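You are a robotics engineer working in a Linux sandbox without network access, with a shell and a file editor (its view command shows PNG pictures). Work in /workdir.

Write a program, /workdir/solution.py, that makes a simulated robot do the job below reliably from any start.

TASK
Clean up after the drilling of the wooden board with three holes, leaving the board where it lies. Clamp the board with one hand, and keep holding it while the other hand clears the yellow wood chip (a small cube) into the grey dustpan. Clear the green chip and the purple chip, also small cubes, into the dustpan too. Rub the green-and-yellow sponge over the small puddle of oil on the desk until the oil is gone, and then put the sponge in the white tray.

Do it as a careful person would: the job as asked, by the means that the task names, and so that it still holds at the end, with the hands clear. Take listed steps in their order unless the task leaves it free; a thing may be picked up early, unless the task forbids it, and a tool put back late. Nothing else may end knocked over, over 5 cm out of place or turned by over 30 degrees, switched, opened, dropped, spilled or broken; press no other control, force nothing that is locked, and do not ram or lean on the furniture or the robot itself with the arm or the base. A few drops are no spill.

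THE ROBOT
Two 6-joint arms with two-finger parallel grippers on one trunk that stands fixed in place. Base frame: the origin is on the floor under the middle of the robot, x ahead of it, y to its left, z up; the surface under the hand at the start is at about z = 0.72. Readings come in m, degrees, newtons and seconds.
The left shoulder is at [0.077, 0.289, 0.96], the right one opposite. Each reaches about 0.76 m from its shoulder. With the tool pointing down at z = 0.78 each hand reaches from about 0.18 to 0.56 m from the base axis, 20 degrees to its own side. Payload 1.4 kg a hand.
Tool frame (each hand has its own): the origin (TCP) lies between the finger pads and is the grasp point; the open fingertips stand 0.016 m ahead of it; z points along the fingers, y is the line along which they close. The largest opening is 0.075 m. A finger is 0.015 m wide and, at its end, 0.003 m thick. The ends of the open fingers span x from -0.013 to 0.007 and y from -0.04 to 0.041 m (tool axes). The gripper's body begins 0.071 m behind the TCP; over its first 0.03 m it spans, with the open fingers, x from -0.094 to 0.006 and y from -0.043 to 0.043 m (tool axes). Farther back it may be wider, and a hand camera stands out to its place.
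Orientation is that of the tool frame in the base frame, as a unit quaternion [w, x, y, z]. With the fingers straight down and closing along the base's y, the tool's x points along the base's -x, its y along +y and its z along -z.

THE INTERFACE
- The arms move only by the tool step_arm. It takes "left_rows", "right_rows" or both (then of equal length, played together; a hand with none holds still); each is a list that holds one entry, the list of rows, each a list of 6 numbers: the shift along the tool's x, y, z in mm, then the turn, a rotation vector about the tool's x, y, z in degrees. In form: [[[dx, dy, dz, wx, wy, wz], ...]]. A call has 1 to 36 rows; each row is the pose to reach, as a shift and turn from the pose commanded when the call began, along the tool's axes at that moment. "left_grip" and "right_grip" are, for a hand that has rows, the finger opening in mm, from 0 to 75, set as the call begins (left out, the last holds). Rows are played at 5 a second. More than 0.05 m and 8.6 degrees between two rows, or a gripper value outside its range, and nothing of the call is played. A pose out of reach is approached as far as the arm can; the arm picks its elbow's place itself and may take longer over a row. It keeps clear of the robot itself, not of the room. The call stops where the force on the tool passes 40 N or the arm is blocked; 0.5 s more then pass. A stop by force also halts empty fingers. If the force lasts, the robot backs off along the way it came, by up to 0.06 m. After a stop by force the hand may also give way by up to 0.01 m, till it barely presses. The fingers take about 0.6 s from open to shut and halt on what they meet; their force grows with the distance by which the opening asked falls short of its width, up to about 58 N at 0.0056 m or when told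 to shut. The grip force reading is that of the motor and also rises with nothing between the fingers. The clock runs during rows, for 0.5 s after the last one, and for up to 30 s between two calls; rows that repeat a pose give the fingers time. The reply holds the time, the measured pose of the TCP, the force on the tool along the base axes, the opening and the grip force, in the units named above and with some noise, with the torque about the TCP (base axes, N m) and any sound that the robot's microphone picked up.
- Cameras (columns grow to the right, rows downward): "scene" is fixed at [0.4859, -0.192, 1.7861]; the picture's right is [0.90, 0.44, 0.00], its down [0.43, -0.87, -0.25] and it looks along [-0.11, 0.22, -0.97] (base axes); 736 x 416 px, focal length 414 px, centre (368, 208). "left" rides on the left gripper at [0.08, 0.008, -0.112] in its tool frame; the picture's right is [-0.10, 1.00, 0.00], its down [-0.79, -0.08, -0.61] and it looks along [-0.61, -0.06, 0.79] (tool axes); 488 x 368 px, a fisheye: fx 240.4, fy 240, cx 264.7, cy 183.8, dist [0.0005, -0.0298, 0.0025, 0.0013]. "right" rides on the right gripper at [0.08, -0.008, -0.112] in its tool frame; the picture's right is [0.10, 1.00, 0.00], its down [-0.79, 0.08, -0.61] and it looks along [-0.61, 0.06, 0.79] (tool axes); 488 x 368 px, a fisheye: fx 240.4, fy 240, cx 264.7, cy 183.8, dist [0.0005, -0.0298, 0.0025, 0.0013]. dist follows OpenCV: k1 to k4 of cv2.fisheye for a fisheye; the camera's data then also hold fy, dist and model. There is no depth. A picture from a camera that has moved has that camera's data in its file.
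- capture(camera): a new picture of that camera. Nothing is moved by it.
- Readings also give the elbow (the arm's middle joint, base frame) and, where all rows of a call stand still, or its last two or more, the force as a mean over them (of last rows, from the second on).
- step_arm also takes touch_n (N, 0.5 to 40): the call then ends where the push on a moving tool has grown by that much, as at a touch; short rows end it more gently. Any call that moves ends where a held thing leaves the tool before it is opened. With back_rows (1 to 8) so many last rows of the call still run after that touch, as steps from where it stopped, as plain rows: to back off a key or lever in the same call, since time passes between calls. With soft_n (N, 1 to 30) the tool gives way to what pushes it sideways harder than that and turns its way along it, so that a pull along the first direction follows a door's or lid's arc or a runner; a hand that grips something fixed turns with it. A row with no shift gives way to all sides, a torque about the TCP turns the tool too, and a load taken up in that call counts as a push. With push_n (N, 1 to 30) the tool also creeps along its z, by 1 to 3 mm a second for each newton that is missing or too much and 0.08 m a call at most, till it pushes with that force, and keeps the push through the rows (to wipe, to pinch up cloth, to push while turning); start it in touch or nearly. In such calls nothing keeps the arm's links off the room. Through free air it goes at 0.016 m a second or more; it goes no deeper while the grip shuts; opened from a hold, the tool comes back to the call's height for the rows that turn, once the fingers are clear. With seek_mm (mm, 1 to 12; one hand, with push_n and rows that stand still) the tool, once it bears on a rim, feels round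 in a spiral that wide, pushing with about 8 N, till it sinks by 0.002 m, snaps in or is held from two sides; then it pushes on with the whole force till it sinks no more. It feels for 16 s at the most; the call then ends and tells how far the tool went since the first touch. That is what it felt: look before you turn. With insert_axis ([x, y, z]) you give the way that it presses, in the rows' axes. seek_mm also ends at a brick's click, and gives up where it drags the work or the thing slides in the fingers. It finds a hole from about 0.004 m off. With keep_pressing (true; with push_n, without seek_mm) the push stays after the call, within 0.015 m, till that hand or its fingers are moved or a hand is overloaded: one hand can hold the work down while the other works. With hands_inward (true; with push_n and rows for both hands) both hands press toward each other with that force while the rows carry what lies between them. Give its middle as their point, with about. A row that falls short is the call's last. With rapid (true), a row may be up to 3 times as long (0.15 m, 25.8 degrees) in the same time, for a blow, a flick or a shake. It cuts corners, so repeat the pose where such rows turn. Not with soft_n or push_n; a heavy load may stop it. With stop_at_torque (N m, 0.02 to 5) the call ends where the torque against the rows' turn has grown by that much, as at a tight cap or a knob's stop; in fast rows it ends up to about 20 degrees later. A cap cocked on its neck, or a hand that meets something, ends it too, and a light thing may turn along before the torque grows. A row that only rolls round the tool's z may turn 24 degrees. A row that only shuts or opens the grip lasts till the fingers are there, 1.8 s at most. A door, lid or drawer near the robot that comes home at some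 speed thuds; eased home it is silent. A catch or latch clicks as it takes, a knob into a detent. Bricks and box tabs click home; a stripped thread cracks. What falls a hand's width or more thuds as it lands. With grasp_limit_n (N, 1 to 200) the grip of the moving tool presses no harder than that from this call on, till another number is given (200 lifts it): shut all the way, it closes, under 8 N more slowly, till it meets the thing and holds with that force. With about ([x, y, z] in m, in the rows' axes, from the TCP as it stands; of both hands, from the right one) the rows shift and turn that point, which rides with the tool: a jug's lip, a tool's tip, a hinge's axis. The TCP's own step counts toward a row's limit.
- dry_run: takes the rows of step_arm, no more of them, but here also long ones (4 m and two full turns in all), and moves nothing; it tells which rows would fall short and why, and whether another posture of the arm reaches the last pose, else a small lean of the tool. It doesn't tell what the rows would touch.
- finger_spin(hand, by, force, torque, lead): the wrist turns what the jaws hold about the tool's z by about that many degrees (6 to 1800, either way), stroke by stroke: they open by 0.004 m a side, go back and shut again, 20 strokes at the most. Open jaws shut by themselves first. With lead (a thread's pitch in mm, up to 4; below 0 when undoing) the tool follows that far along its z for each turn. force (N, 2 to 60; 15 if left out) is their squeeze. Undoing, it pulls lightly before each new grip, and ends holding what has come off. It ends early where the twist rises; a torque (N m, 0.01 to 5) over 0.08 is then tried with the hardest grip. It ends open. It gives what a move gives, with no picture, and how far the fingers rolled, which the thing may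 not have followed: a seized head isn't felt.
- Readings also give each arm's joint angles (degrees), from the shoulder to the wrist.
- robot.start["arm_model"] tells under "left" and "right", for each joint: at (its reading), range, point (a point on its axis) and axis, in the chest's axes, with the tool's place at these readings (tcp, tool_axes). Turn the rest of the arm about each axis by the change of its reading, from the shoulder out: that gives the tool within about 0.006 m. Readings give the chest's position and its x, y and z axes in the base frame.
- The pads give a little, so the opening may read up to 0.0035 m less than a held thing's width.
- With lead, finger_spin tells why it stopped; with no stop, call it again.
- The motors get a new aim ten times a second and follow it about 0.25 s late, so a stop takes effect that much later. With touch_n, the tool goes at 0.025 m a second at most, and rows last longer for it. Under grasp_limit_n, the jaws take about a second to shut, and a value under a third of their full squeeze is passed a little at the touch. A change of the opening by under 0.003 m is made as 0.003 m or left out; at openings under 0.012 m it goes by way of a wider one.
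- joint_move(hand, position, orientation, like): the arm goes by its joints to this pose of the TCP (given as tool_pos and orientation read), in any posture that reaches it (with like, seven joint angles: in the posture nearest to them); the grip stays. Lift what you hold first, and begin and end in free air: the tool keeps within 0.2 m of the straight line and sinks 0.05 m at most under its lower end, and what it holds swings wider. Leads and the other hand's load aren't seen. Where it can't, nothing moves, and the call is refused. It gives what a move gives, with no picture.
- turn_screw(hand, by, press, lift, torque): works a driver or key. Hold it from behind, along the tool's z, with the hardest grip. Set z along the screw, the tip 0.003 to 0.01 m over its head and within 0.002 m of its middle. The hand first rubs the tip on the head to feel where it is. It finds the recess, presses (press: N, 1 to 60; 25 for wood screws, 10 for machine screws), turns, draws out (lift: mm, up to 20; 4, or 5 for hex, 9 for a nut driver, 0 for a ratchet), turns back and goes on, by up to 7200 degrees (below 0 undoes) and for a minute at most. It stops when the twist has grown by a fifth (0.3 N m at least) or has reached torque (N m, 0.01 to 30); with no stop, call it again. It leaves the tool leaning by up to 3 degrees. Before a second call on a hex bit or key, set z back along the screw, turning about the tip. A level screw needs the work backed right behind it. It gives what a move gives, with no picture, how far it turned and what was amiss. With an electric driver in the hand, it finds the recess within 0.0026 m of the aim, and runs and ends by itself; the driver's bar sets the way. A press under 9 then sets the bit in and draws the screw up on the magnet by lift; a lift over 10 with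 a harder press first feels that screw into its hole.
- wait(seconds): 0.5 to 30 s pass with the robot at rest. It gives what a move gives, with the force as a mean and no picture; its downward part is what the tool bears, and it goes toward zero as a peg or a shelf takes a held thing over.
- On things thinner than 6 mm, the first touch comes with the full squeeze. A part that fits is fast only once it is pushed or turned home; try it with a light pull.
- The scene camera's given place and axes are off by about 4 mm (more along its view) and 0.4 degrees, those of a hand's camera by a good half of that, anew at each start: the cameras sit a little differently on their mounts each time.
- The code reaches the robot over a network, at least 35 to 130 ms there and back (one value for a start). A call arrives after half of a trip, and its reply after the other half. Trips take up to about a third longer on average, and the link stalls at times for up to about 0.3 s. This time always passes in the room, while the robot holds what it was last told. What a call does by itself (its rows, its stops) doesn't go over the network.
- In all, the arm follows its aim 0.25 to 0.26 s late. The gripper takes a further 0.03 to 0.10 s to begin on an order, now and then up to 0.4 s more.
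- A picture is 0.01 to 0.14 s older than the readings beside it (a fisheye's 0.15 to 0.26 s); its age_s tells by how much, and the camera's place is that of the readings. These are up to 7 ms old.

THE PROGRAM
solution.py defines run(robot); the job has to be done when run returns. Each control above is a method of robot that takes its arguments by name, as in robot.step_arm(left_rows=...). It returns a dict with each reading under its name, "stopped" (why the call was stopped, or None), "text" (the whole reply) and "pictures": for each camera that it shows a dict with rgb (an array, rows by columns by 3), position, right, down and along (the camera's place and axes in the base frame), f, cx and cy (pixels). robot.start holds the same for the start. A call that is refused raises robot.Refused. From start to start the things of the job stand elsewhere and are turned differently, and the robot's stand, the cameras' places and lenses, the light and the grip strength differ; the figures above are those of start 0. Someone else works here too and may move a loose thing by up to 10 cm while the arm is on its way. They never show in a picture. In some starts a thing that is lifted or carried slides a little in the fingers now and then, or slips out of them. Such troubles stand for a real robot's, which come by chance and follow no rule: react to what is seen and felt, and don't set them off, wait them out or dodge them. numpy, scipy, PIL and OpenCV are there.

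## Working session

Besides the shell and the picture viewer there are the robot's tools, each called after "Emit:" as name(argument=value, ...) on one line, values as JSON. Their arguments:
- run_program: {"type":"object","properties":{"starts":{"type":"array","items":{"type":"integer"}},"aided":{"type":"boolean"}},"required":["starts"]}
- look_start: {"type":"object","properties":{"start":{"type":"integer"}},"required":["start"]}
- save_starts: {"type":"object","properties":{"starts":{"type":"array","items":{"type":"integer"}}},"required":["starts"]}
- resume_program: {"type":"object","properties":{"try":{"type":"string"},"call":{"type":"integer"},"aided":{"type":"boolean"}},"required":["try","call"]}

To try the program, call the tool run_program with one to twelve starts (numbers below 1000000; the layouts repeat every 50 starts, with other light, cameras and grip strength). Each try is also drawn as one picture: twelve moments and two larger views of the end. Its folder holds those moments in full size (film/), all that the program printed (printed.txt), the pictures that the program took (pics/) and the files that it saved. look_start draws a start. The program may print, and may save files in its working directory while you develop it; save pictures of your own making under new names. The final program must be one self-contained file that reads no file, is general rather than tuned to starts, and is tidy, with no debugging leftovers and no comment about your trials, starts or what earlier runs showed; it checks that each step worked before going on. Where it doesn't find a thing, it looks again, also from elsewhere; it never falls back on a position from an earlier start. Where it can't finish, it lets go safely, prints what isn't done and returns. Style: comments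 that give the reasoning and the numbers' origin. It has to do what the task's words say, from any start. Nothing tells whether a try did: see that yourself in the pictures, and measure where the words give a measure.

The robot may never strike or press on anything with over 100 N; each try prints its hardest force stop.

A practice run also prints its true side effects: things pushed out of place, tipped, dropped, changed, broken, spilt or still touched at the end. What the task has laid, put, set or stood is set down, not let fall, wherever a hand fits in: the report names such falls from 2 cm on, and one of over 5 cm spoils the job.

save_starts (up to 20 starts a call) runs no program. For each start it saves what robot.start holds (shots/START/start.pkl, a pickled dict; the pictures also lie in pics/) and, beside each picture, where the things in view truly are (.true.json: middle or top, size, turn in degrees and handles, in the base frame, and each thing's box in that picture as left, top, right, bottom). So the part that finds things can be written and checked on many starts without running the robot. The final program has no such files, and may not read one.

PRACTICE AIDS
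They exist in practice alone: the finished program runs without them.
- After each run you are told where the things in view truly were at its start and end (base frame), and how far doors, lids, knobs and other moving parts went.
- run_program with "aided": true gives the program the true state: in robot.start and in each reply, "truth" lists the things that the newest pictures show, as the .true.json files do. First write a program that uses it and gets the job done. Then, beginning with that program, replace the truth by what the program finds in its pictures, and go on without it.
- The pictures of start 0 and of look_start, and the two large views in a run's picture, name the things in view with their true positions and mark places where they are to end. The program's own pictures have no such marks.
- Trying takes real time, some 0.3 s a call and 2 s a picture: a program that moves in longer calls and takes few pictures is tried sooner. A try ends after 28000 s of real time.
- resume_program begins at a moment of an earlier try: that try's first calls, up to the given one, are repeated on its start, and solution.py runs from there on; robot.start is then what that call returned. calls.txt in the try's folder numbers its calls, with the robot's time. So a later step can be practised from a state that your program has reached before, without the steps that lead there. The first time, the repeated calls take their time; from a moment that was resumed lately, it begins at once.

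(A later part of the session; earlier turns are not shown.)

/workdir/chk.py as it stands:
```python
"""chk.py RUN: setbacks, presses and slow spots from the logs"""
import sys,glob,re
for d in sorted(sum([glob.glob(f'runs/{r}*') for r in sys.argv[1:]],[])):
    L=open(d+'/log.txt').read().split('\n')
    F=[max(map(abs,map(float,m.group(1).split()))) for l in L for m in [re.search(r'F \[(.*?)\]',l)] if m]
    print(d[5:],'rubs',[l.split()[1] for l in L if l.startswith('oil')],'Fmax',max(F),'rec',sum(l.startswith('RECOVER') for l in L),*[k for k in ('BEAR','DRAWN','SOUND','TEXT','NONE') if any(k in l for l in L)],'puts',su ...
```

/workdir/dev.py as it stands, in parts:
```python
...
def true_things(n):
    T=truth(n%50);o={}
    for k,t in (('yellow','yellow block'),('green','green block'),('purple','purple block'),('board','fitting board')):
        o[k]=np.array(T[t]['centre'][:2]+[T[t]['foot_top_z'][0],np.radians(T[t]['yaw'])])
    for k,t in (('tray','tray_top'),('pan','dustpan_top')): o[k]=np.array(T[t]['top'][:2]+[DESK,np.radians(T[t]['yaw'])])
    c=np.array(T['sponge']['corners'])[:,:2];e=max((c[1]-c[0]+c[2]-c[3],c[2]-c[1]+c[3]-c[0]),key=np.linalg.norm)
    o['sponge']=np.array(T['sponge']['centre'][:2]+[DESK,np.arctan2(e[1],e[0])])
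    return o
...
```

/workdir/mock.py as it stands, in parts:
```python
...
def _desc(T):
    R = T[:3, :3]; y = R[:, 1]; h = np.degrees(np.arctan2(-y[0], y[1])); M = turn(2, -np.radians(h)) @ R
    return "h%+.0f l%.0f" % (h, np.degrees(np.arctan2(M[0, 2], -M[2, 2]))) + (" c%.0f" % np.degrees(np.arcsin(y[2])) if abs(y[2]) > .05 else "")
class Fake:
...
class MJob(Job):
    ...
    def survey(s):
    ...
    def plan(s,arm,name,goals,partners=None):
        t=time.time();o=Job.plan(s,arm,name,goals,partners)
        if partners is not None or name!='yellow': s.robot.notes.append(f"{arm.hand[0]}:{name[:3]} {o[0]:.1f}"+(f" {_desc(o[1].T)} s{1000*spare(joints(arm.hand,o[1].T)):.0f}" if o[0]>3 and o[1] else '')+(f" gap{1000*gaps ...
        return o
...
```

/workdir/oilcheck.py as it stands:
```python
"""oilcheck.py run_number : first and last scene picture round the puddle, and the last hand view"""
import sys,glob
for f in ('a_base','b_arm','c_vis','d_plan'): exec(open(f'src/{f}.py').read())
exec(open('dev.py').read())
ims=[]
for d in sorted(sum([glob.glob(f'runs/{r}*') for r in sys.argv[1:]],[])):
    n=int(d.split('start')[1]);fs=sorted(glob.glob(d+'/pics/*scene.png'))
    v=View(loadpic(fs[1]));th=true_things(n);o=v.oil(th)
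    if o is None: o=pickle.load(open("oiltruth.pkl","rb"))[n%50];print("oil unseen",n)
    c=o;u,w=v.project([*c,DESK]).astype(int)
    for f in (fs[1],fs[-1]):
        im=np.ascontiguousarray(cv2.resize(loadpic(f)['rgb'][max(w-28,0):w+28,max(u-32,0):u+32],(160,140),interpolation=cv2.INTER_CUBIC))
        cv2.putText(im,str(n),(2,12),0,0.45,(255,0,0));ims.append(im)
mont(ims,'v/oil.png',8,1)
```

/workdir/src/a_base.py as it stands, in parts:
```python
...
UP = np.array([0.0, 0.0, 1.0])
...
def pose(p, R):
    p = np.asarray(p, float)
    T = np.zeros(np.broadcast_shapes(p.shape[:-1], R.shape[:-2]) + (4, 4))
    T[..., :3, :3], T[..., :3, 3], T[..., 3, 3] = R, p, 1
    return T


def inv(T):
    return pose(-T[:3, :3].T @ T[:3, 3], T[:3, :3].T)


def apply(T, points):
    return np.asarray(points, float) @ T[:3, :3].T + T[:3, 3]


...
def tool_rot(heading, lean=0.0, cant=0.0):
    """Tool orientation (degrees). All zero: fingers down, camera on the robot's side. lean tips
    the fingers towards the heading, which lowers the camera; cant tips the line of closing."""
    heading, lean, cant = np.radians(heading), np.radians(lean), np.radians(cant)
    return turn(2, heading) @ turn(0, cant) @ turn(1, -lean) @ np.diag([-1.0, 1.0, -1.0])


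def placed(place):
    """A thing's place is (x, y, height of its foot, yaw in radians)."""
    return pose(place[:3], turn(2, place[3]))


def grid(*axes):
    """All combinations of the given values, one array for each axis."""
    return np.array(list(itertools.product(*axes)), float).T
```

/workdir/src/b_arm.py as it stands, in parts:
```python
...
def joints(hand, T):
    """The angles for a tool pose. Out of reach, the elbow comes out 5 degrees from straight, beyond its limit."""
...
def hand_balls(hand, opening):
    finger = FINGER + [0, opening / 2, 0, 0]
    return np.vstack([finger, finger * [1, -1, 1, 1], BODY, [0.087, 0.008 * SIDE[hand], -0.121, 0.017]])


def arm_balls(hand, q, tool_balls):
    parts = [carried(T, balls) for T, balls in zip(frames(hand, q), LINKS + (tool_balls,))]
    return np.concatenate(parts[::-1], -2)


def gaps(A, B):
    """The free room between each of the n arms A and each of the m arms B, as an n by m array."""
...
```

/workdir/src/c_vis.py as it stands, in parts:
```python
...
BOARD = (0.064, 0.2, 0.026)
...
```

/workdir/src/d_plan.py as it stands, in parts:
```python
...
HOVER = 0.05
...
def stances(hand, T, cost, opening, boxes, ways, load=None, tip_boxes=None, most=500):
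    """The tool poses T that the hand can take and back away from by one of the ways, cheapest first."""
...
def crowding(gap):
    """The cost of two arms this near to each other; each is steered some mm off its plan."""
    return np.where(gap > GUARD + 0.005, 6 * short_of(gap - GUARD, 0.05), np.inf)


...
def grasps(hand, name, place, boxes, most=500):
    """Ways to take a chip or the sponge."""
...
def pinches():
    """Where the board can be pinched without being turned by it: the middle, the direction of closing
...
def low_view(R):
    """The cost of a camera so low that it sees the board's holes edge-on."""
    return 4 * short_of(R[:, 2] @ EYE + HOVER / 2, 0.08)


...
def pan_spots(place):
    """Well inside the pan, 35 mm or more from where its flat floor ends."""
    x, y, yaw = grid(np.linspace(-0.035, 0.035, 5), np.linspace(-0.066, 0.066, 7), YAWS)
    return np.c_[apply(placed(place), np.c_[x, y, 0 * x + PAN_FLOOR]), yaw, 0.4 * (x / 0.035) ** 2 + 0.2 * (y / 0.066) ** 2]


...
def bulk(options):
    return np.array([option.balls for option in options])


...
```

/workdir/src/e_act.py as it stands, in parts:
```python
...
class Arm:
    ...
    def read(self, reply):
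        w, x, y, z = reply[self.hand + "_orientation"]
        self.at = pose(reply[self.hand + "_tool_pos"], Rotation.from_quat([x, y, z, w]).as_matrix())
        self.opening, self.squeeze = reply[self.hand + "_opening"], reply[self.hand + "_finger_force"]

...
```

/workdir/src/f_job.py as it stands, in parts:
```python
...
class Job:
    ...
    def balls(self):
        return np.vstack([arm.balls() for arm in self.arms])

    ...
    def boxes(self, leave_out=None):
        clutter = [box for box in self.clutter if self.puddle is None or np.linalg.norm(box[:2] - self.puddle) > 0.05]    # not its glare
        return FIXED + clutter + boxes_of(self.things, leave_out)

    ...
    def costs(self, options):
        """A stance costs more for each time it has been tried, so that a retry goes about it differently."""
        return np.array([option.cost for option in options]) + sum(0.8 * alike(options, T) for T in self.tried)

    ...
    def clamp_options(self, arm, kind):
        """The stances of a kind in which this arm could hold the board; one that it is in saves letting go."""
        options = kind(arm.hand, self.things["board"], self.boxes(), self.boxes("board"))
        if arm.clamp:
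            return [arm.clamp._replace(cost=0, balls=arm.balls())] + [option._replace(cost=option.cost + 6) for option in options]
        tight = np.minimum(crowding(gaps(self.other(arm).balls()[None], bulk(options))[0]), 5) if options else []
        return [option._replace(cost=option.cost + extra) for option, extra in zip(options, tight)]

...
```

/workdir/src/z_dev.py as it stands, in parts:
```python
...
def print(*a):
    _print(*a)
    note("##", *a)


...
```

Emit:
run_program(starts=[503,504,505,506,507,508,509,510,511,512,513,514])

```text
start 503: the program ran to its end; ended at 281 s after 144 calls; force stops 0; side effects: none; picture: runs/040_start503/film.png
truly, at the start (base frame, m): fitting board middle [0.487, -0.059, 0.733], turned 16.0 degrees; yellow block middle [0.506, -0.127, 0.761], turned 61.0 degrees; dustpan top [0.526, 0.278, 0.725], turned 9.0 degrees; green block middle [0.275, 0.072, 0.735], turned 88.0 degrees; purple block middle [0.636, -0.042, 0.735], turned 93.0 degrees; sponge middle [0.5, -0.302, 0.736]; tray top [0.323, -0.269, 0.724], turned -149.0 degrees; sorting tray middle [0.323, -0.269, 0.736], turned -149.0 degrees; dustpan middle [0.489, 0.272, 0.752], turned 9.0 degrees
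truly, at the end (base frame, m): fitting board middle [0.487, -0.06, 0.733], turned 16.0 degrees; yellow block middle [0.528, 0.287, 0.739], turned 15.0 degrees; dustpan top [0.526, 0.278, 0.725], turned 9.0 degrees; green block middle [0.532, 0.243, 0.739], turned 75.0 degrees; purple block middle [0.515, 0.345, 0.739], turned -92.0 degrees; sponge middle [0.322, -0.269, 0.74]; tray top [0.323, -0.269, 0.724], turned -149.0 degrees; USB cable middle [0.311, 0.66, 0.722]; USB cable connector middle [0.316, 0.67, 0.723], turned 0.0 degrees; sorting tray middle [0.323, -0.269, 0.736], turned -149.0 degrees; USB cable connector middle [0.257, 0.718, 0.723], turned 180.0 degrees; dustpan middle [0.489, 0.272, 0.752], turned 9.0 degrees; ream of paper middle [0.62, 0.57, 0.746], turned 170.0 degrees
truly, parts that move: top black filing cabinet drawer slides from 0 (shut) to 415 (open) mm: 0 at the start, 0 to 0 on the way, 0 at the end
The job is done.

start 504: the program ran to its end; ended at 249 s after 127 calls; force stops 0; side effects: none; picture: runs/040_start504/film.png
truly, at the start (base frame, m): fitting board middle [0.481, 0.057, 0.733], turned -81.0 degrees; yellow block middle [0.412, 0.046, 0.761], turned -36.0 degrees; dustpan top [0.548, 0.325, 0.725], turned 179.0 degrees; green block middle [0.269, 0.084, 0.735], turned -35.0 degrees; purple block middle [0.647, 0.106, 0.735], turned -110.0 degrees; sponge middle [0.542, -0.134, 0.736]; tray top [0.283, -0.216, 0.724], turned 84.0 degrees; sorting tray middle [0.283, -0.216, 0.736], turned 84.0 degrees; dustpan middle [0.586, 0.324, 0.752], turned 179.0 degrees
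truly, at the end (base frame, m): fitting board middle [0.481, 0.057, 0.733], turned -81.0 degrees; yellow block middle [0.545, 0.325, 0.739], turned -29.0 degrees; dustpan top [0.548, 0.325, 0.725], turned 179.0 degrees; green block middle [0.545, 0.271, 0.739], turned 1.0 degrees; purple block middle [0.546, 0.389, 0.739], turned 1.0 degrees; sponge middle [0.284, -0.21, 0.74]; tray top [0.283, -0.216, 0.724], turned 84.0 degrees; USB cable middle [0.261, 0.71, 0.722]; sorting tray middle [0.283, -0.216, 0.736], turned 84.0 degrees; USB cable connector middle [0.266, 0.72, 0.723], turned 0.0 degrees; USB cable connector middle [0.207, 0.768, 0.723], turned 180.0 degrees; dustpan middle [0.586, 0.324, 0.752], turned 179.0 degrees; ream of paper middle [0.57, 0.62, 0.746], turned 170.0 degrees
The job is done.

start 505: the program ran to its end; ended at 225 s after 120 calls; force stops 0; side effects: none; picture: runs/040_start505/film.png
truly, at the start (base frame, m): fitting board middle [0.48, -0.04, 0.733], turned 180.0 degrees; yellow block middle [0.48, 0.03, 0.761], turned -135.0 degrees; dustpan top [0.462, 0.221, 0.725], turned -3.0 degrees; green block middle [0.328, 0.015, 0.735], turned 45.0 degrees; purple block middle [0.581, -0.089, 0.735], turned 159.0 degrees; sponge middle [0.534, -0.305, 0.736]; tray top [0.354, -0.264, 0.724], turned -115.0 degrees; dustpan middle [0.424, 0.223, 0.752], turned -3.0 degrees; sorting tray middle [0.354, -0.264, 0.736], turned -115.0 degrees
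truly, at the end (base frame, m): fitting board middle [0.48, -0.041, 0.733], turned -180.0 degrees; yellow block middle [0.46, 0.226, 0.739], turned 135.0 degrees; dustpan top [0.462, 0.221, 0.725], turned -3.0 degrees; green block middle [0.455, 0.156, 0.739], turned 165.0 degrees; purple block middle [0.462, 0.283, 0.739], turned -119.0 degrees; sponge middle [0.357, -0.267, 0.74]; tray top [0.354, -0.264, 0.724], turned -115.0 degrees; USB cable middle [0.311, 0.66, 0.722]; USB cable connector middle [0.316, 0.67, 0.723], turned 0.0 degrees; sorting tray middle [0.354, -0.264, 0.736], turned -115.0 degrees; USB cable connector middle [0.257, 0.718, 0.723], turned 180.0 degrees; dustpan middle [0.424, 0.223, 0.752], turned -3.0 degrees; ream of paper middle [0.62, 0.57, 0.746], turned 170.0 degrees
truly, parts that move: top black filing cabinet drawer slides from 0 (shut) to 415 (open) mm: 0 at the start, 0 to 0 on the way, 0 at the end
The job is done.

start 506: the program ran to its end; ended at 275 s after 140 calls; force stops 0; side effects: none; picture: runs/040_start506/film.png
truly, at the start (base frame, m): fitting board middle [0.484, -0.173, 0.733], turned -17.0 degrees; yellow block middle [0.463, -0.24, 0.761], turned 28.0 degrees; dustpan top [0.515, 0.22, 0.725], turned -175.0 degrees; green block middle [0.45, 0.034, 0.735], turned 125.0 degrees; purple block middle [0.556, 0.041, 0.735], turned 91.0 degrees; sponge middle [0.487, -0.327, 0.736]; tray top [0.332, -0.264, 0.724], turned 77.0 degrees; sorting tray middle [0.332, -0.264, 0.736], turned 77.0 degrees; dustpan middle [0.553, 0.224, 0.752], turned -175.0 degrees
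truly, at the end (base frame, m): fitting board middle [0.485, -0.173, 0.733], turned -18.0 degrees; yellow block middle [0.517, 0.223, 0.739], turned 90.0 degrees; dustpan top [0.516, 0.22, 0.725], turned -175.0 degrees; green block middle [0.521, 0.288, 0.739], turned -1.0 degrees; purple block middle [0.525, 0.164, 0.739], turned -1.0 degrees; sponge middle [0.333, -0.264, 0.74]; tray top [0.332, -0.264, 0.724], turned 77.0 degrees; sorting tray middle [0.332, -0.264, 0.736], turned 77.0 degrees; USB cable middle [0.311, 0.66, 0.722]; USB cable connector middle [0.316, 0.67, 0.723], turned 0.0 degrees; USB cable connector middle [0.257, 0.718, 0.723], turned 180.0 degrees; dustpan middle [0.554, 0.223, 0.752], turned -175.0 degrees; ream of paper middle [0.62, 0.57, 0.746], turned 170.0 degrees
truly, parts that move: top black filing cabinet drawer slides from 0 (shut) to 415 (open) mm: 0 at the start, 0 to 0 on the way, 0 at the end
Setback: the hand on the board is in the way
The job is done.

start 507: the program ran to its end; ended at 234 s after 125 calls; force stops 0; side effects: none; picture: runs/040_start507/film.png
truly, at the start (base frame, m): fitting board middle [0.539, -0.066, 0.733], turned -83.0 degrees; yellow block middle [0.47, -0.075, 0.761], turned -38.0 degrees; dustpan top [0.584, 0.24, 0.725], turned 6.0 degrees; green block middle [0.328, 0.049, 0.735], turned 131.0 degrees; purple block middle [0.58, 0.057, 0.735], turned 134.0 degrees; sponge middle [0.576, -0.23, 0.736]; tray top [0.342, -0.24, 0.724], turned -25.0 degrees; sorting tray middle [0.342, -0.24, 0.736], turned -25.0 degrees; dustpan middle [0.547, 0.236, 0.752], turned 6.0 degrees
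truly, at the end (base frame, m): fitting board middle [0.538, -0.069, 0.733], turned -82.0 degrees; yellow block middle [0.587, 0.235, 0.739], turned 46.0 degrees; dustpan top [0.584, 0.241, 0.725], turned 6.0 degrees; green block middle [0.571, 0.285, 0.739], turned -107.0 degrees; purple block middle [0.591, 0.168, 0.739], turned 135.0 degrees; sponge middle [0.352, -0.241, 0.74]; tray top [0.342, -0.24, 0.724], turned -25.0 degrees; sorting tray middle [0.342, -0.24, 0.736], turned -25.0 degrees; ream of paper middle [0.62, 0.57, 0.746], turned 170.0 degrees
truly, parts that move: top black filing cabinet drawer slides from 0 (shut) to 415 (open) mm: 0 at the start, 0 to 0 on the way, 0 at the end
The job is done.

start 508: the program ran to its end; ended at 225 s after 120 calls; force stops 0; side effects: none; picture: runs/040_start508/film.png
truly, at the start (base frame, m): fitting board middle [0.512, -0.035, 0.733], turned -134.0 degrees; yellow block middle [0.462, 0.014, 0.761], turned -89.0 degrees; dustpan top [0.441, 0.297, 0.725], turned -168.0 degrees; green block middle [0.274, 0.07, 0.735], turned 120.0 degrees; purple block middle [0.631, 0.11, 0.735], turned 31.0 degrees; sponge middle [0.418, -0.277, 0.736]; tray top [0.276, -0.191, 0.724], turned 0.0 degrees; sorting tray middle [0.276, -0.191, 0.736], turned 0.0 degrees; dustpan middle [0.478, 0.305, 0.752], turned -168.0 degrees; eraser middle [0.7, 0.0, 0.726], turned 180.0 degrees
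truly, at the end (base frame, m): fitting board middle [0.512, -0.035, 0.733], turned -134.0 degrees; yellow block middle [0.446, 0.303, 0.739], turned -151.0 degrees; dustpan top [0.441, 0.297, 0.725], turned -168.0 degrees; green block middle [0.468, 0.262, 0.739], turned 104.0 degrees; purple block middle [0.428, 0.364, 0.739], turned -62.0 degrees; sponge middle [0.272, -0.195, 0.74]; tray top [0.276, -0.191, 0.724], turned 0.0 degrees; dustpan middle [0.478, 0.305, 0.752], turned -168.0 degrees; USB cable middle [0.261, 0.71, 0.722]; USB cable connector middle [0.266, 0.72, 0.723], turned 0.0 degrees; sorting tray middle [0.276, -0.191, 0.736], turned 0.0 degrees; ream of paper middle [0.57, 0.62, 0.746], turned 170.0 degrees
truly, parts that move: top black filing cabinet drawer slides from 0 (shut) to 415 (open) mm: 0 at the start, 0 to 0 on the way, 0 at the end; pedestal top drawer slides from 0 (shut) to 400 (open) mm: 0 at the start, 0 to 0 on the way, 0 at the end
The job is done.

start 509: the program ran to its end; ended at 236 s after 122 calls; force stops 0; side effects: none; picture: runs/040_start509/film.png
truly, at the start (base frame, m): fitting board middle [0.471, -0.027, 0.733], turned -175.0 degrees; yellow block middle [0.464, 0.042, 0.761], turned -130.0 degrees; dustpan top [0.444, 0.229, 0.725], turned -175.0 degrees; green block middle [0.359, 0.028, 0.735], turned -122.0 degrees; purple block middle [0.608, -0.009, 0.735], turned 25.0 degrees; sponge middle [0.558, -0.206, 0.736]; tray top [0.282, -0.241, 0.724], turned 41.0 degrees; dustpan middle [0.482, 0.232, 0.752], turned -175.0 degrees; sorting tray middle [0.282, -0.241, 0.736], turned 41.0 degrees
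truly, at the end (base frame, m): fitting board middle [0.47, -0.027, 0.733], turned -175.0 degrees; yellow block middle [0.446, 0.228, 0.739], turned -89.0 degrees; dustpan top [0.45, 0.228, 0.725], turned -175.0 degrees; green block middle [0.443, 0.292, 0.739], turned 0.0 degrees; purple block middle [0.457, 0.165, 0.739], turned 28.0 degrees; sponge middle [0.281, -0.243, 0.74]; tray top [0.282, -0.241, 0.724], turned 41.0 degrees; USB cable middle [0.261, 0.66, 0.722]; USB cable connector middle [0.266, 0.67, 0.723], turned 0.0 degrees; sorting tray middle [0.282, -0.241, 0.736], turned 41.0 degrees; dustpan middle [0.487, 0.231, 0.752], turned -175.0 degrees; ream of paper middle [0.57, 0.57, 0.746], turned 170.0 degrees
The job is done.

start 510: the program ran to its end; ended at 240 s after 122 calls; force stops 0; side effects: none; picture: runs/040_start510/film.png
truly, at the start (base frame, m): fitting board middle [0.459, -0.069, 0.733], turned 178.0 degrees; yellow block middle [0.462, 0.001, 0.761], turned -137.0 degrees; dustpan top [0.515, 0.19, 0.725], turned -90.0 degrees; green block middle [0.292, -0.003, 0.735], turned -161.0 degrees; purple block middle [0.6, -0.083, 0.735], turned 0.0 degrees; sponge middle [0.521, -0.256, 0.736]; tray top [0.382, -0.307, 0.724], turned -95.0 degrees; sorting tray middle [0.382, -0.307, 0.736], turned -95.0 degrees; dustpan middle [0.515, 0.228, 0.752], turned -90.0 degrees
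truly, at the end (base frame, m): fitting board middle [0.459, -0.069, 0.733], turned 178.0 degrees; yellow block middle [0.516, 0.188, 0.739], turned -30.0 degrees; dustpan top [0.515, 0.19, 0.725], turned -90.0 degrees; green block middle [0.585, 0.195, 0.739], turned -121.0 degrees; purple block middle [0.452, 0.165, 0.739], turned 76.0 degrees; sponge middle [0.381, -0.308, 0.74]; tray top [0.382, -0.307, 0.724], turned -95.0 degrees; sorting tray middle [0.382, -0.307, 0.736], turned -95.0 degrees; USB cable middle [0.311, 0.66, 0.722]; USB cable connector middle [0.316, 0.67, 0.723], turned 0.0 degrees; USB cable connector middle [0.257, 0.718, 0.723], turned 180.0 degrees; ream of paper middle [0.62, 0.57, 0.746], turned 170.0 degrees; dustpan middle [0.515, 0.228, 0.752], turned -90.0 degrees
The job is done.

start 511: the program ran to its end; ended at 235 s after 120 calls; force stops 0; side effects: none; picture: runs/040_start511/film.png
truly, at the start (base frame, m): fitting board middle [0.53, -0.09, 0.733], turned 180.0 degrees; yellow block middle [0.53, -0.02, 0.761], turned -135.0 degrees; dustpan top [0.537, 0.156, 0.725], turned 179.0 degrees; green block middle [0.325, -0.022, 0.735], turned -118.0 degrees; purple block middle [0.61, -0.036, 0.735], turned 155.0 degrees; sponge middle [0.521, -0.275, 0.736]; tray top [0.387, -0.338, 0.724], turned -102.0 degrees; sorting tray middle [0.387, -0.338, 0.736], turned -102.0 degrees; dustpan middle [0.575, 0.155, 0.752], turned 179.0 degrees
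truly, at the end (base frame, m): fitting board middle [0.53, -0.09, 0.733], turned 180.0 degrees; yellow block middle [0.542, 0.155, 0.739], turned -30.0 degrees; dustpan top [0.537, 0.156, 0.725], turned 179.0 degrees; green block middle [0.543, 0.218, 0.739], turned -15.0 degrees; purple block middle [0.524, 0.124, 0.739], turned 135.0 degrees; sponge middle [0.386, -0.339, 0.74]; tray top [0.387, -0.338, 0.724], turned -102.0 degrees; sorting tray middle [0.387, -0.338, 0.736], turned -102.0 degrees; USB cable middle [0.361, 0.61, 0.722]; USB cable connector middle [0.366, 0.619, 0.723], turned 0.0 degrees; USB cable connector middle [0.307, 0.668, 0.723], turned 180.0 degrees
truly, parts that move: top black filing cabinet drawer slides from 0 (shut) to 415 (open) mm: 0 at the start, 0 to 0 on the way, 0 at the end
The job is done.

start 512: the program ran to its end; ended at 311 s after 163 calls; force stops 0; side effects: none; picture: runs/040_start512/film.png
truly, at the start (base frame, m): fitting board middle [0.53, -0.043, 0.733], turned 36.0 degrees; yellow block middle [0.571, -0.1, 0.761], turned 81.0 degrees; dustpan top [0.497, 0.214, 0.725], turned 4.0 degrees; green block middle [0.346, -0.001, 0.735], turned -101.0 degrees; purple block middle [0.659, -0.031, 0.735], turned 13.0 degrees; sponge middle [0.534, -0.309, 0.736]; tray top [0.365, -0.254, 0.724], turned -89.0 degrees; sorting tray middle [0.365, -0.254, 0.736], turned -89.0 degrees; dustpan middle [0.459, 0.211, 0.752], turned 4.0 degrees
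truly, at the end (base frame, m): fitting board middle [0.53, -0.044, 0.733], turned 36.0 degrees; yellow block middle [0.499, 0.217, 0.739], turned 150.0 degrees; dustpan top [0.499, 0.213, 0.725], turned 4.0 degrees; green block middle [0.5, 0.138, 0.739], turned 61.0 degrees; purple block middle [0.496, 0.276, 0.739], turned -104.0 degrees; sponge middle [0.368, -0.254, 0.74]; tray top [0.365, -0.254, 0.724], turned -89.0 degrees; USB cable middle [0.311, 0.66, 0.722]; USB cable connector middle [0.316, 0.67, 0.723], turned 0.0 degrees; sorting tray middle [0.365, -0.254, 0.736], turned -89.0 degrees; USB cable connector middle [0.257, 0.718, 0.723], turned 180.0 degrees; dustpan middle [0.461, 0.211, 0.752], turned 4.0 degrees; ream of paper middle [0.62, 0.57, 0.746], turned 170.0 degrees
truly, parts that move: top black filing cabinet drawer slides from 0 (shut) to 415 (open) mm: 0 at the start, 0 to 0 on the way, 0 at the end
Setback: as the left hand sees the yellow, it can't get there this way
The job is done.

start 513: the program ran to its end; ended at 270 s after 141 calls; force stops 0; side effects: none; picture: runs/040_start513/film.png
truly, at the start (base frame, m): fitting board middle [0.522, 0.0, 0.733], turned 114.0 degrees; yellow block middle [0.586, 0.029, 0.761], turned 159.0 degrees; dustpan top [0.445, 0.226, 0.725], turned 3.0 degrees; green block middle [0.316, -0.046, 0.735], turned 68.0 degrees; purple block middle [0.718, -0.019, 0.735], turned 40.0 degrees; sponge middle [0.582, -0.203, 0.736]; tray top [0.391, -0.331, 0.724], turned -159.0 degrees; dustpan middle [0.407, 0.224, 0.752], turned 3.0 degrees; sorting tray middle [0.391, -0.331, 0.736], turned -159.0 degrees
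truly, at the end (base frame, m): fitting board middle [0.523, -0.001, 0.733], turned 115.0 degrees; yellow block middle [0.445, 0.228, 0.739], turned -150.0 degrees; dustpan top [0.445, 0.226, 0.725], turned 3.0 degrees; green block middle [0.441, 0.291, 0.739], turned -105.0 degrees; purple block middle [0.452, 0.153, 0.739], turned 76.0 degrees; sponge middle [0.398, -0.327, 0.74]; tray top [0.392, -0.331, 0.724], turned -159.0 degrees; USB cable middle [0.311, 0.61, 0.722]; USB cable connector middle [0.316, 0.62, 0.723], turned 0.0 degrees; sorting tray middle [0.392, -0.331, 0.736], turned -159.0 degrees; USB cable connector middle [0.257, 0.668, 0.723], turned 180.0 degrees; dustpan middle [0.407, 0.224, 0.752], turned 3.0 degrees; ream of paper middle [0.62, 0.52, 0.746], turned 170.0 degrees
truly, parts that move: top black filing cabinet drawer slides from 0 (shut) to 415 (open) mm: 0 at the start, 0 to 0 on the way, 0 at the end
The job is done.

start 514: the program ran to its end; ended at 223 s after 118 calls; force stops 0; side effects: none; picture: runs/040_start514/film.png
truly, at the start (base frame, m): fitting board middle [0.47, -0.039, 0.733], turned 177.0 degrees; yellow block middle [0.474, 0.031, 0.761], turned -138.0 degrees; dustpan top [0.443, 0.247, 0.725], turned -166.0 degrees; green block middle [0.295, 0.02, 0.735], turned 83.0 degrees; purple block middle [0.603, 0.027, 0.735], turned 3.0 degrees; sponge middle [0.618, -0.273, 0.736]; tray top [0.332, -0.258, 0.724], turned 42.0 degrees; sorting tray middle [0.332, -0.258, 0.736], turned 42.0 degrees; dustpan middle [0.48, 0.256, 0.752], turned -166.0 degrees
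truly, at the end (base frame, m): fitting board middle [0.475, -0.04, 0.733], turned 180.0 degrees; yellow block middle [0.442, 0.244, 0.739], turned -180.0 degrees; dustpan top [0.443, 0.247, 0.725], turned -166.0 degrees; green block middle [0.425, 0.317, 0.739], turned 120.0 degrees; purple block middle [0.46, 0.189, 0.739], turned -76.0 degrees; sponge middle [0.343, -0.259, 0.74]; tray top [0.335, -0.257, 0.724], turned 42.0 degrees; USB cable middle [0.311, 0.66, 0.722]; USB cable connector middle [0.316, 0.67, 0.723], turned 0.0 degrees; sorting tray middle [0.335, -0.257, 0.736], turned 42.0 degrees; dustpan middle [0.48, 0.256, 0.752], turned -166.0 degrees; ream of paper middle [0.62, 0.57, 0.746], turned 170.0 degrees
truly, parts that move: top black filing cabinet drawer slides from 0 (shut) to 415 (open) mm: 0 at the start, 0 to 0 on the way, 0 at the end
The job is done.
```

```bash
cd /workdir && python chk.py 040; python oilcheck.py 040; grep -n -A22 "put left yellow" runs/040_start509/log.txt | cut -c1-150 | head -16; grep -A12 "put left purple" runs/040_start509/log.txt | cut -c1-150
```

```text
040_start503 rubs ['0', '0'] Fmax 12.0 rec 0 BEAR puts 5
040_start504 rubs ['0', '0'] Fmax 14.0 rec 0 BEAR puts 4
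040_start505 rubs ['0', '0'] Fmax 8.0 rec 0 puts 4
040_start506 rubs ['0', '0'] Fmax 12.0 rec 1 BEAR puts 4
040_start507 rubs ['0', '0'] Fmax 14.0 rec 0 puts 4
040_start508 rubs ['0', '0'] Fmax 11.0 rec 0 puts 4
040_start509 rubs ['0', '0'] Fmax 8.0 rec 0 puts 4
040_start510 rubs ['0', '0'] Fmax 8.0 rec 0 puts 4
040_start511 rubs ['0', '0'] Fmax 10.0 rec 0 puts 4
040_start512 rubs ['0', '0'] Fmax 14.0 rec 1 puts 5
040_start513 rubs ['0', '0'] Fmax 13.0 rec 0 DRAWN puts 4
040_start514 rubs ['0', '0'] Fmax 10.0 rec 0 puts 4
29:put left yellow
30-  [23] 44.5 l n13 at [0.432 0.24  0.82 ] e [-0.9  0.7  0.4] 0.4 F [ 0. -0.  2.] o 29.2 g 30.4  
31-  [24] capture left
32-sight pan [ -6.8 -11.3   0. ] 1.1 dz 3.3 tilt [-1.2  1.3] share 0.78
33-  [25] 46.8 l n2 at [0.426 0.227 0.817] e [ 0.  -1.1  0.5] 0.6 F [0. 1. 2.] o 29.2 g 30.5  
34-  [26] 48.9 l n6 at [0.427 0.228 0.754] e [ 1.2 -0.1 -0.5] 0.3 F [-0. -0.  2.] o 29.2 g 29.9  
35-  [27] 51.4 l n9 at [0.433 0.226 0.745]  F [-1.  0.  5.] o 29.2 g 30.0 ['push_n'] 
36-  [29] 54.0 l n1 at [0.435 0.226 0.746]  F [1. 0. 1.] o 50.4 g 0.1 ['grasp_limit_n'] 
37-  [30] 56.0 l n6 at [0.422 0.229 0.81 ] e [-3.7  1.2 -6.8] 1.5 F [ 0. -0. -2.] o 50.4 g 0.0  
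38-  [31] capture left
39-sight yellow [ 7.3 -9.8  0. ] -0.2 dz 2.7 tilt [-0.3 -0.9] share 1.00
40-  [32] 60.3 l n16 at [0.27  0.469 0.981] e [ 0.5 -1.3  1.2] 0.5 F [3. 2. 0.] o 50.4 g 0.0  
41-  [33] capture scene
42-survey boa(0.463 -0.025 0.720 185) pan(0.442 0.230 0.720 184) tra(0.272 -0.238 0.720 41) spo(0.550 -0.207 0.720 46) gre(0.351 0.030 0.720 58) pur(0
43-  [34] 61.7 r n1 at [ 0.5   -0.083  0.744]  F [ 0. -0.  1.] o 35.6 g 0.0 ['grasp_limit_n'] 
44-  [35] 63.5 r n5 at [ 0.501 -0.082  0.795] e [-0.4 -0.3 -1. ] 0.4 F [ 0. -1. -2.] o 35.6 g 0.1  
put left purple
  [71] 130.5 l n16 at [0.447 0.165 0.818] e [-0.3 -0.4  2.6] 0.4 F [-0. -1.  3.] o 29.2 g 31.0  
  [72] capture left
sight pan [4.5 6.7 0. ] -0.6 dz 2.2 tilt [-0.4  0.1] share 0.79
  [73] 131.8 l n1 at [0.447 0.174 0.81 ] e [-3.7  1.7 -3.6] 0.8 F [-4.  0.  0.] o 29.2 g 30.6  
  [74] 132.8 l n1 at [0.453 0.172 0.814] e [ 1.9 -0.4  0.6] 0.2 F [-2. -1. -1.] o 29.2 g 29.9  
  [75] 134.9 l n6 at [0.451 0.172 0.753] e [ 0.1 -0.4  1. ] 0.2 F [-0.  0.  1.] o 29.2 g 30.8  
  [76] 137.4 l n9 at [0.454 0.171 0.74 ]  F [-6.  1.  7.] o 29.2 g 30.1 ['push_n'] 
  [78] 140.0 l n1 at [0.454 0.17  0.741]  F [-1. -0.  1.] o 50.4 g 0.0 ['grasp_limit_n'] 
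  [79] 142.3 l n7 at [0.45  0.172 0.807] e [-0.9 -0.5 -6.5] 0.6 F [ 0.  0. -2.] o 50.4 g 0.0  
  [80] capture left
sight purple [9.9 1.5 0. ] -3.0 dz 3.3 tilt [-0.4 -0.1] share 0.79
  [81] 146.8 l n17 at [0.268 0.468 0.982] e [-1.8 -2.1  1.5] 0.7 F [-0. -1. -2.] o 50.4 g 0.0  
```

View /workdir/v/oil.png

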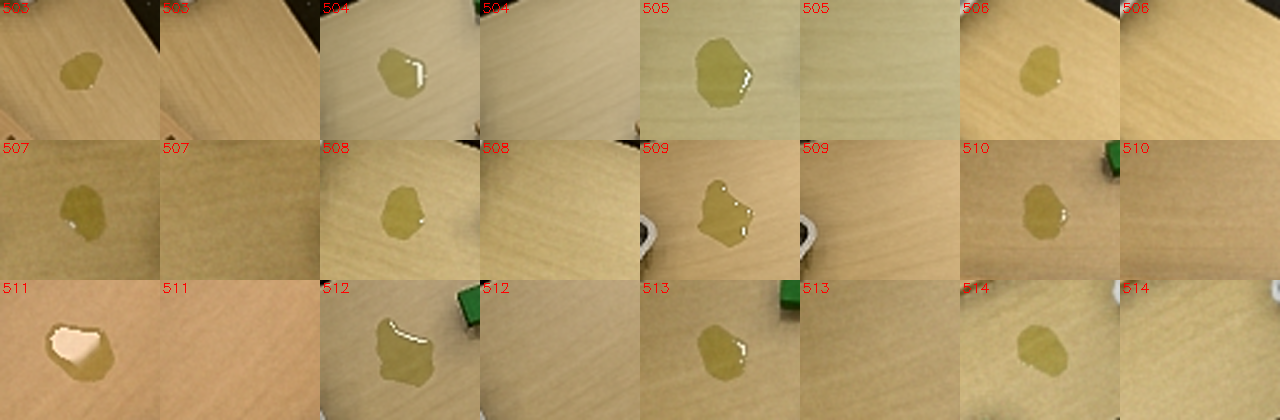

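```bash
cd /workdir && export OMP_NUM_THREADS=1 OPENBLAS_NUM_THREADS=1 && cat > t73.py <<'E'
"""pinch / press / right-hand-direct costs for the yellow chip"""
import sys
exec(open('mock.py').read().split("if __name__")[0])
from multiprocessing import Pool
def one(n):
    global r
    r=Fake(n);r.notes=[];j=MJob(r);j.truth=true_things(n);j.b0=j.balls();j.survey()
    L,R=j.arms;g=lambda arm:[pan_spots(j.things['pan'])]
    a=Job.plan(j,L,'yellow',g,j.clamp_options(R,clamps))
    if a[0]<4: return None
    b=Job.plan(j,R,'yellow',g,j.clamp_options(L,clamps))
    c=Job.plan(j,L,'yellow',g,j.clamp_options(R,presses))
    d=lambda o:'%.1f'%o[0]+(' [%s|%s gap %.0f]'%(_desc(o[1].T),_desc(o[2].T),1000*gaps(o[1].balls[None],o[2].balls[None])[0,0]) if o[1] else '')
    return f"{n} B{(j.things['board']*[1,1,0,57.3]).round(2)[[0,1,3]]} pinch {d(a)} right {d(b)} press {c[0]:.1f}"
for o in Pool(2).map(one,[int(a) for a in sys.argv[1:]] or range(50)):
    if o: print(o)
E
time python t73.py; for d in runs/02[89]* runs/03[0-2]* runs/040*; do n=${d##*start}; grep -q BEAR $d/log.txt && echo -n "$((n%50)) "; done; ls -d runs/02[89]* runs/03[0-2]* runs/040* | wc -l
```

```text
2 B[  0.5   -0.12 -28.  ] pinch 9.5 [h-28 l60|h+62 l20 gap 23] right inf press 3.5
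3 B[ 0.49 -0.06 16.  ] pinch inf right inf press 3.8
4 B[  0.48   0.06 -81.01] pinch 10.1 [h-36 l55|h+99 l45 gap 18] right inf press 1.5
6 B[  0.48  -0.17 -17.  ] pinch 11.5 [h-47 l60 c10|h+73 l10 gap 20] right inf press 3.8
7 B[  0.54  -0.07 -83.01] pinch 8.6 [h-23 l60|h+97 l40 gap 29] right inf press 1.6
12 B[ 0.53 -0.04 36.  ] pinch 13.5 [h-84 l60|h+36 l55 gap 26] right inf press 4.8
18 B[  0.54  -0.04 -80.01] pinch 10.1 [h-27 l60|h+100 l40 gap 30] right inf press 2.1
20 B[  0.5   -0.04 -55.  ] pinch 8.4 [h-2 l60|h+35 l30 gap 18] right inf press 3.4
22 B[  0.61  -0.12 103.01] pinch 13.4 [h-40 l65|h+103 l45 gap 41] right inf press 10.6
25 B[  0.65  -0.16 -84.01] pinch inf right inf press 5.6
27 B[  0.61  -0.05 -91.01] pinch inf right inf press 2.4
28 B[  0.47  -0.06 -12.  ] pinch inf right inf press 3.4
30 B[ 0.53 -0.06  2.  ] pinch inf right inf press 3.4
31 B[  0.58  -0.14 -79.01] pinch 10.2 [h-79 l60|h+11 l30 gap 20] right inf press 3.1
33 B[   0.59   -0.02 -108.01] pinch 8.2 [h-55 l60|h+72 l45 gap 32] right inf press 1.4
35 B[ 0.45 -0.1   3.  ] pinch inf right inf press 3.3
36 B[  0.51  -0.01 -91.01] pinch 7.6 [h-38 l55|h+89 l50 gap 30] right inf press 1.1
37 B[ 0.58 -0.11 96.01] pinch 6.7 [h-39 l60|h+6 l50 gap 39] right inf press 3.7
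39 B[ 0.49 -0.04  3.  ] pinch inf right inf press 3.3
40 B[ 0.47 -0.02  8.  ] pinch 12.1 [h-112 l30 c10|h+8 l55 gap 28] right inf press 3.5
44 B[  0.5   -0.02 -10.  ] pinch inf right inf press 3.4
48 B[  0.53  -0.1  -89.01] pinch 7.7 [h-52 l60|h+1 l20 gap 22] right inf press 1.4
49 B[ 0.54 -0.16 97.01] pinch 5.4 [h-46 l60|h+7 l40 gap 38] right inf press 3.1
27 39 2 22 28 31 6 18 40 20 3 6 25 30 35 6 3 4 6 63
real	1m16.444s
user	2m23.920s
sys	0m5.456s
```

```bash
cd /workdir && export OMP_NUM_THREADS=1 OPENBLAS_NUM_THREADS=1 && cat > t74.py <<'E'
"""largest gap between any pick and any pinch, with the present and with wider sets"""
import sys
exec(open('mock.py').read().split("if __name__")[0])
from multiprocessing import Pool
def wide_clamps(hand,place,boxes,other):
    found=[]
    P=[p for p in pinches() if p[2]<.05]+[((0,y),(1,0),BOARD[0],.5) for y in (-.094,-.085,-.075,-.06,-.045,-.03,-.015,0,.015,.03,.045,.06,.075,.085,.094)]
    for middle,way,width,cost in P:
        face,skew,lean,cant,depth=grid((-90,90),(0,-8,8),np.arange(-20,66,5),(0,-10,10,-20,20) if width<.05 else (0,-8,8),(.011,.007))
        R=tool_rot(np.degrees(place[3]+np.arctan2(way[1],way[0]))+face+skew,lean,cant)
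        tip=np.array([[0.006,0,0.016],[-0.008,0,0.016],[0.006,0,0.004],[-0.02,0,0.004]])@np.swapaxes(R,1,2)
        T=pose(apply(placed(place),[*middle,BOARD[2]])-depth[:,None]*UP-np.c_[tip.mean(1)[:,:2],tip[...,2].min(1)],R)
        c=cost+((lean-25)/50)**2+low_view(R)+(skew/8)**2+(cant/10)**2+(depth<.01)
        for s in stances(hand,T,c,min(width+.021,.075),boxes,[HOVER*UP],tip_boxes=other,most=5000):
            found.append(s._replace(balls=arm_balls(hand,joints(hand,s.T),hand_balls(hand,width)),shut=width))
    return found
def one(n):
    global r
    r=Fake(n);r.notes=[];j=MJob(r);j.truth=true_things(n);j.b0=j.balls();j.survey();out=f'{n}'
    picks=grasps('left','yellow',j.things['yellow'],j.boxes('yellow'),2000)
    picks=picks[:300]+picks[300::6]
    for kind in (clamps,wide_clamps):
        cl=kind('right',j.things['board'],j.boxes(),j.boxes('board'))
        if len(cl)>1500:
            g=gaps(bulk(picks[::12]),bulk(cl)).max(0);cl=[cl[i] for i in np.argsort(-g)[:1500]]
        g=gaps(bulk(picks),bulk(cl));tot=j.costs(picks)[:,None]+j.costs(cl)+crowding(g)
        a,b=np.unravel_index(tot.argmin() if tot.min()<np.inf else g.argmax(),g.shape)
        out+=f" | max {g.max()*1000:.0f} cost {tot.min():.1f} gap {g[a,b]*1000:.0f} [{_desc(picks[a].T)} {picks[a].cost:.1f}|{_desc(cl[b].T)} {cl[b].cost:.1f} {apply(inv(placed(j.things['board'])),cl[b].T[:3,3])[:2].round(2)}]"
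    return out
for o in Pool(2).map(one,[int(a) for a in sys.argv[1:]]): print(o)
E
time python t74.py 3 25 27 28 30 35 39 44 2 4 6 12 18 20 22 31 40
```

```text
3 | max 15 cost inf gap 15 [h-14 l65 9.1|h+16 l15 0.5 [-0.01  0.09]] | max 32 cost 15.8 gap 19 [h-21 l30 c-10 3.9|h+16 l57 c-20 7.6 [-0.01  0.09]]
25 | max 9 cost inf gap 9 [h-54 l60 c-10 6.4|h+6 l25 3.4 [ 0.02 -0.02]] | max 42 cost 8.6 gap 21 [h-47 l55 1.5|h+14 l40 c10 3.1 [0.03 0.04]]
27 | max 5 cost inf gap 5 [h-54 l65 c10 8.6|h-1 l40 2.6 [0.02 0.04]] | max 45 cost 9.9 gap 27 [h-61 l55 1.9|h+7 l40 c10 5.1 [0.03 0.05]]
28 | max 15 cost inf gap 15 [h-12 l55 c10 8.4|h+78 l20 0.0 [0.02 0.04]] | max 26 cost 11.6 gap 17 [h-49 l60 c10 4.3|h+78 l30 c10 2.4 [0.03 0.05]]
30 | max -4 cost inf gap -4 [h-58 l65 9.2|h+92 l45 2.3 [-0.   -0.09]] | max 14 cost inf gap 14 [h-58 l55 c-10 6.0|h+100 l55 6.9 [ 0.  -0.1]]
35 | max 31 cost 8.0 gap 19 [h-27 l60 3.0|h+3 l10 0.6 [-0.01  0.09]] | max 37 cost 8.0 gap 19 [h-27 l60 3.0|h+3 l10 0.6 [-0.01  0.09]]
39 | max 15 cost inf gap 15 [h+3 l60 c10 8.6|h+93 l35 0.1 [0.02 0.04]] | max 27 cost 18.9 gap 17 [h-117 l45 c10 5.5|h+11 l57 c-20 8.6 [-0.01  0.09]]
44 | max 9 cost inf gap 9 [h+20 l60 c-10 8.2|h+80 l25 2.4 [ 0.02 -0.02]] | max 21 cost 16.2 gap 19 [h+20 l60 c-10 7.2|h+80 l30 c10 4.4 [ 0.02 -0.02]]
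2 | max 26 cost 7.6 gap 18 [h+2 l60 3.0|h+62 l25 0.0 [0.02 0.06]] | max 40 cost 7.1 gap 26 [h+2 l60 3.0|h+70 l30 1.0 [0.03 0.05]]
4 | max 28 cost 8.6 gap 20 [h-36 l60 2.5|h+99 l40 1.9 [0.01 0.01]] | max 93 cost 5.9 gap 35 [h-44 l55 1.3|h+17 l25 c10 2.8 [0.03 0.06]]
6 | max 34 cost 12.0 gap 34 [h-47 l65 c10 9.6|h-17 l10 0.6 [-0.01  0.09]] | max 37 cost 8.6 gap 28 [h-47 l60 c10 4.9|h+73 l20 c10 1.0 [0.03 0.05]]
12 | max 33 cost 12.6 gap 26 [h-84 l60 2.9|h+36 l55 6.7 [-0.01  0.09]] | max 42 cost 10.7 gap 26 [h-84 l60 2.9|h+36 l55 4.7 [-0.01  0.09]]
18 | max 41 cost 9.3 gap 25 [h-27 l60 2.2|h+100 l40 3.8 [0.01 0.01]] | max 83 cost 6.2 gap 27 [h-43 l55 1.3|h+18 l30 c10 2.0 [0.03 0.05]]
20 | max 26 cost 7.5 gap 18 [h-2 l60 2.2|h+35 l30 0.6 [-0.    0.08]] | max 55 cost 6.1 gap 28 [h-18 l55 1.3|h+43 l30 c10 2.0 [0.03 0.05]]
22 | max 54 cost 12.2 gap 41 [h-40 l65 9.8|h+103 l45 1.3 [-0.01  0.09]] | max 82 cost 11.3 gap 51 [h-40 l65 9.7|h-77 l-20 1.3 [0.   0.09]]
31 | max 21 cost 9.3 gap 20 [h-79 l60 4.9|h+11 l30 0.2 [0.02 0.05]] | max 55 cost 6.8 gap 28 [h-49 l55 2.0|h+19 l35 c10 2.1 [0.03 0.05]]
40 | max 31 cost 11.7 gap 18 [h+8 l60 c-10 6.9|h+98 l30 0.2 [0.02 0.05]] | max 44 cost 12.2 gap 27 [h-112 l25 c10 3.6|h+8 l55 5.6 [-0.01  0.09]]
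real	2m51.565s
user	3m50.722s
sys	1m41.532s
```

```bash
cd /workdir && ls && wc -l src/*.py && cat build.sh && cat ed.py
```

```text
build.sh
chk.py
dev.py
devsrc
e1.py
ed.py
exp1.py
exp2.py
exp3.py
exp4.py
exp5.py
exp6.py
exp7.py
exp8.py
kin0.py
log.txt
m0.txt
m1.txt
mock.py
mont.py
oilcheck.py
oilset.pkl
oiltruth.pkl
oilviews.py
old
pics
runs
shots
solution.py
src
start0
t1.py
t10.py
t11.py
t12.py
t13.py
t14.py
t15.py
t16.py
t17.py
t18.py
t19.py
t2.py
t20.py
t21.py
t22.py
t23.py
t24.py
t25.py
t26.py
t27.py
t28.py
t29.py
t3.py
t30.py
t31.py
t32.py
t33.py
t34.py
t35.py
t36.py
t37.py
t38.py
t39.py
t4.py
t40.py
t41.py
t42.py
t43.py
t44.py
t45.py
t46.py
t47.py
t48.py
t49.py
t5.py
t50.py
t51.py
t52.py
t53.py
t54.py
t55.py
t56.py
t57.py
t6.py
t60.py
t61.py
t62.py
t63.py
t64.py
t65.py
t66.py
t67.py
t68.py
t69.py
t7.py
t70.py
t71.py
t72.py
t73.py
t74.py
t8.py
t9.py
tab.py
v
   79 src/a_base.py
  110 src/b_arm.py
  417 src/c_vis.py
  376 src/d_plan.py
  122 src/e_act.py
  535 src/f_job.py
  117 src/z_dev.py
 1756 total
cat src/*.py > solution.py && python3 -c "import solution"
def sub(f,a,b):
    f='/workdir/src/'+{'a':'a_base','b':'b_arm','c':'c_vis','d':'d_plan','e':'e_act','f':'f_job'}[f]+'.py'
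    s=open(f).read(); assert s.count(a)==1,(f,a,s.count(a)); open(f,'w').write(s.replace(a,b))
def block(f,a,b,new):
    f='/workdir/src/'+{'a':'a_base','b':'b_arm','c':'c_vis','d':'d_plan','e':'e_act','f':'f_job'}[f]+'.py'
    s=open(f).read(); assert s.count(a)==1,(a,s.count(a)); i=s.index(a); j=s.index(b,i+1) if b else len(s); open(f,'w').write(s[:i]+new+s[j:])
```

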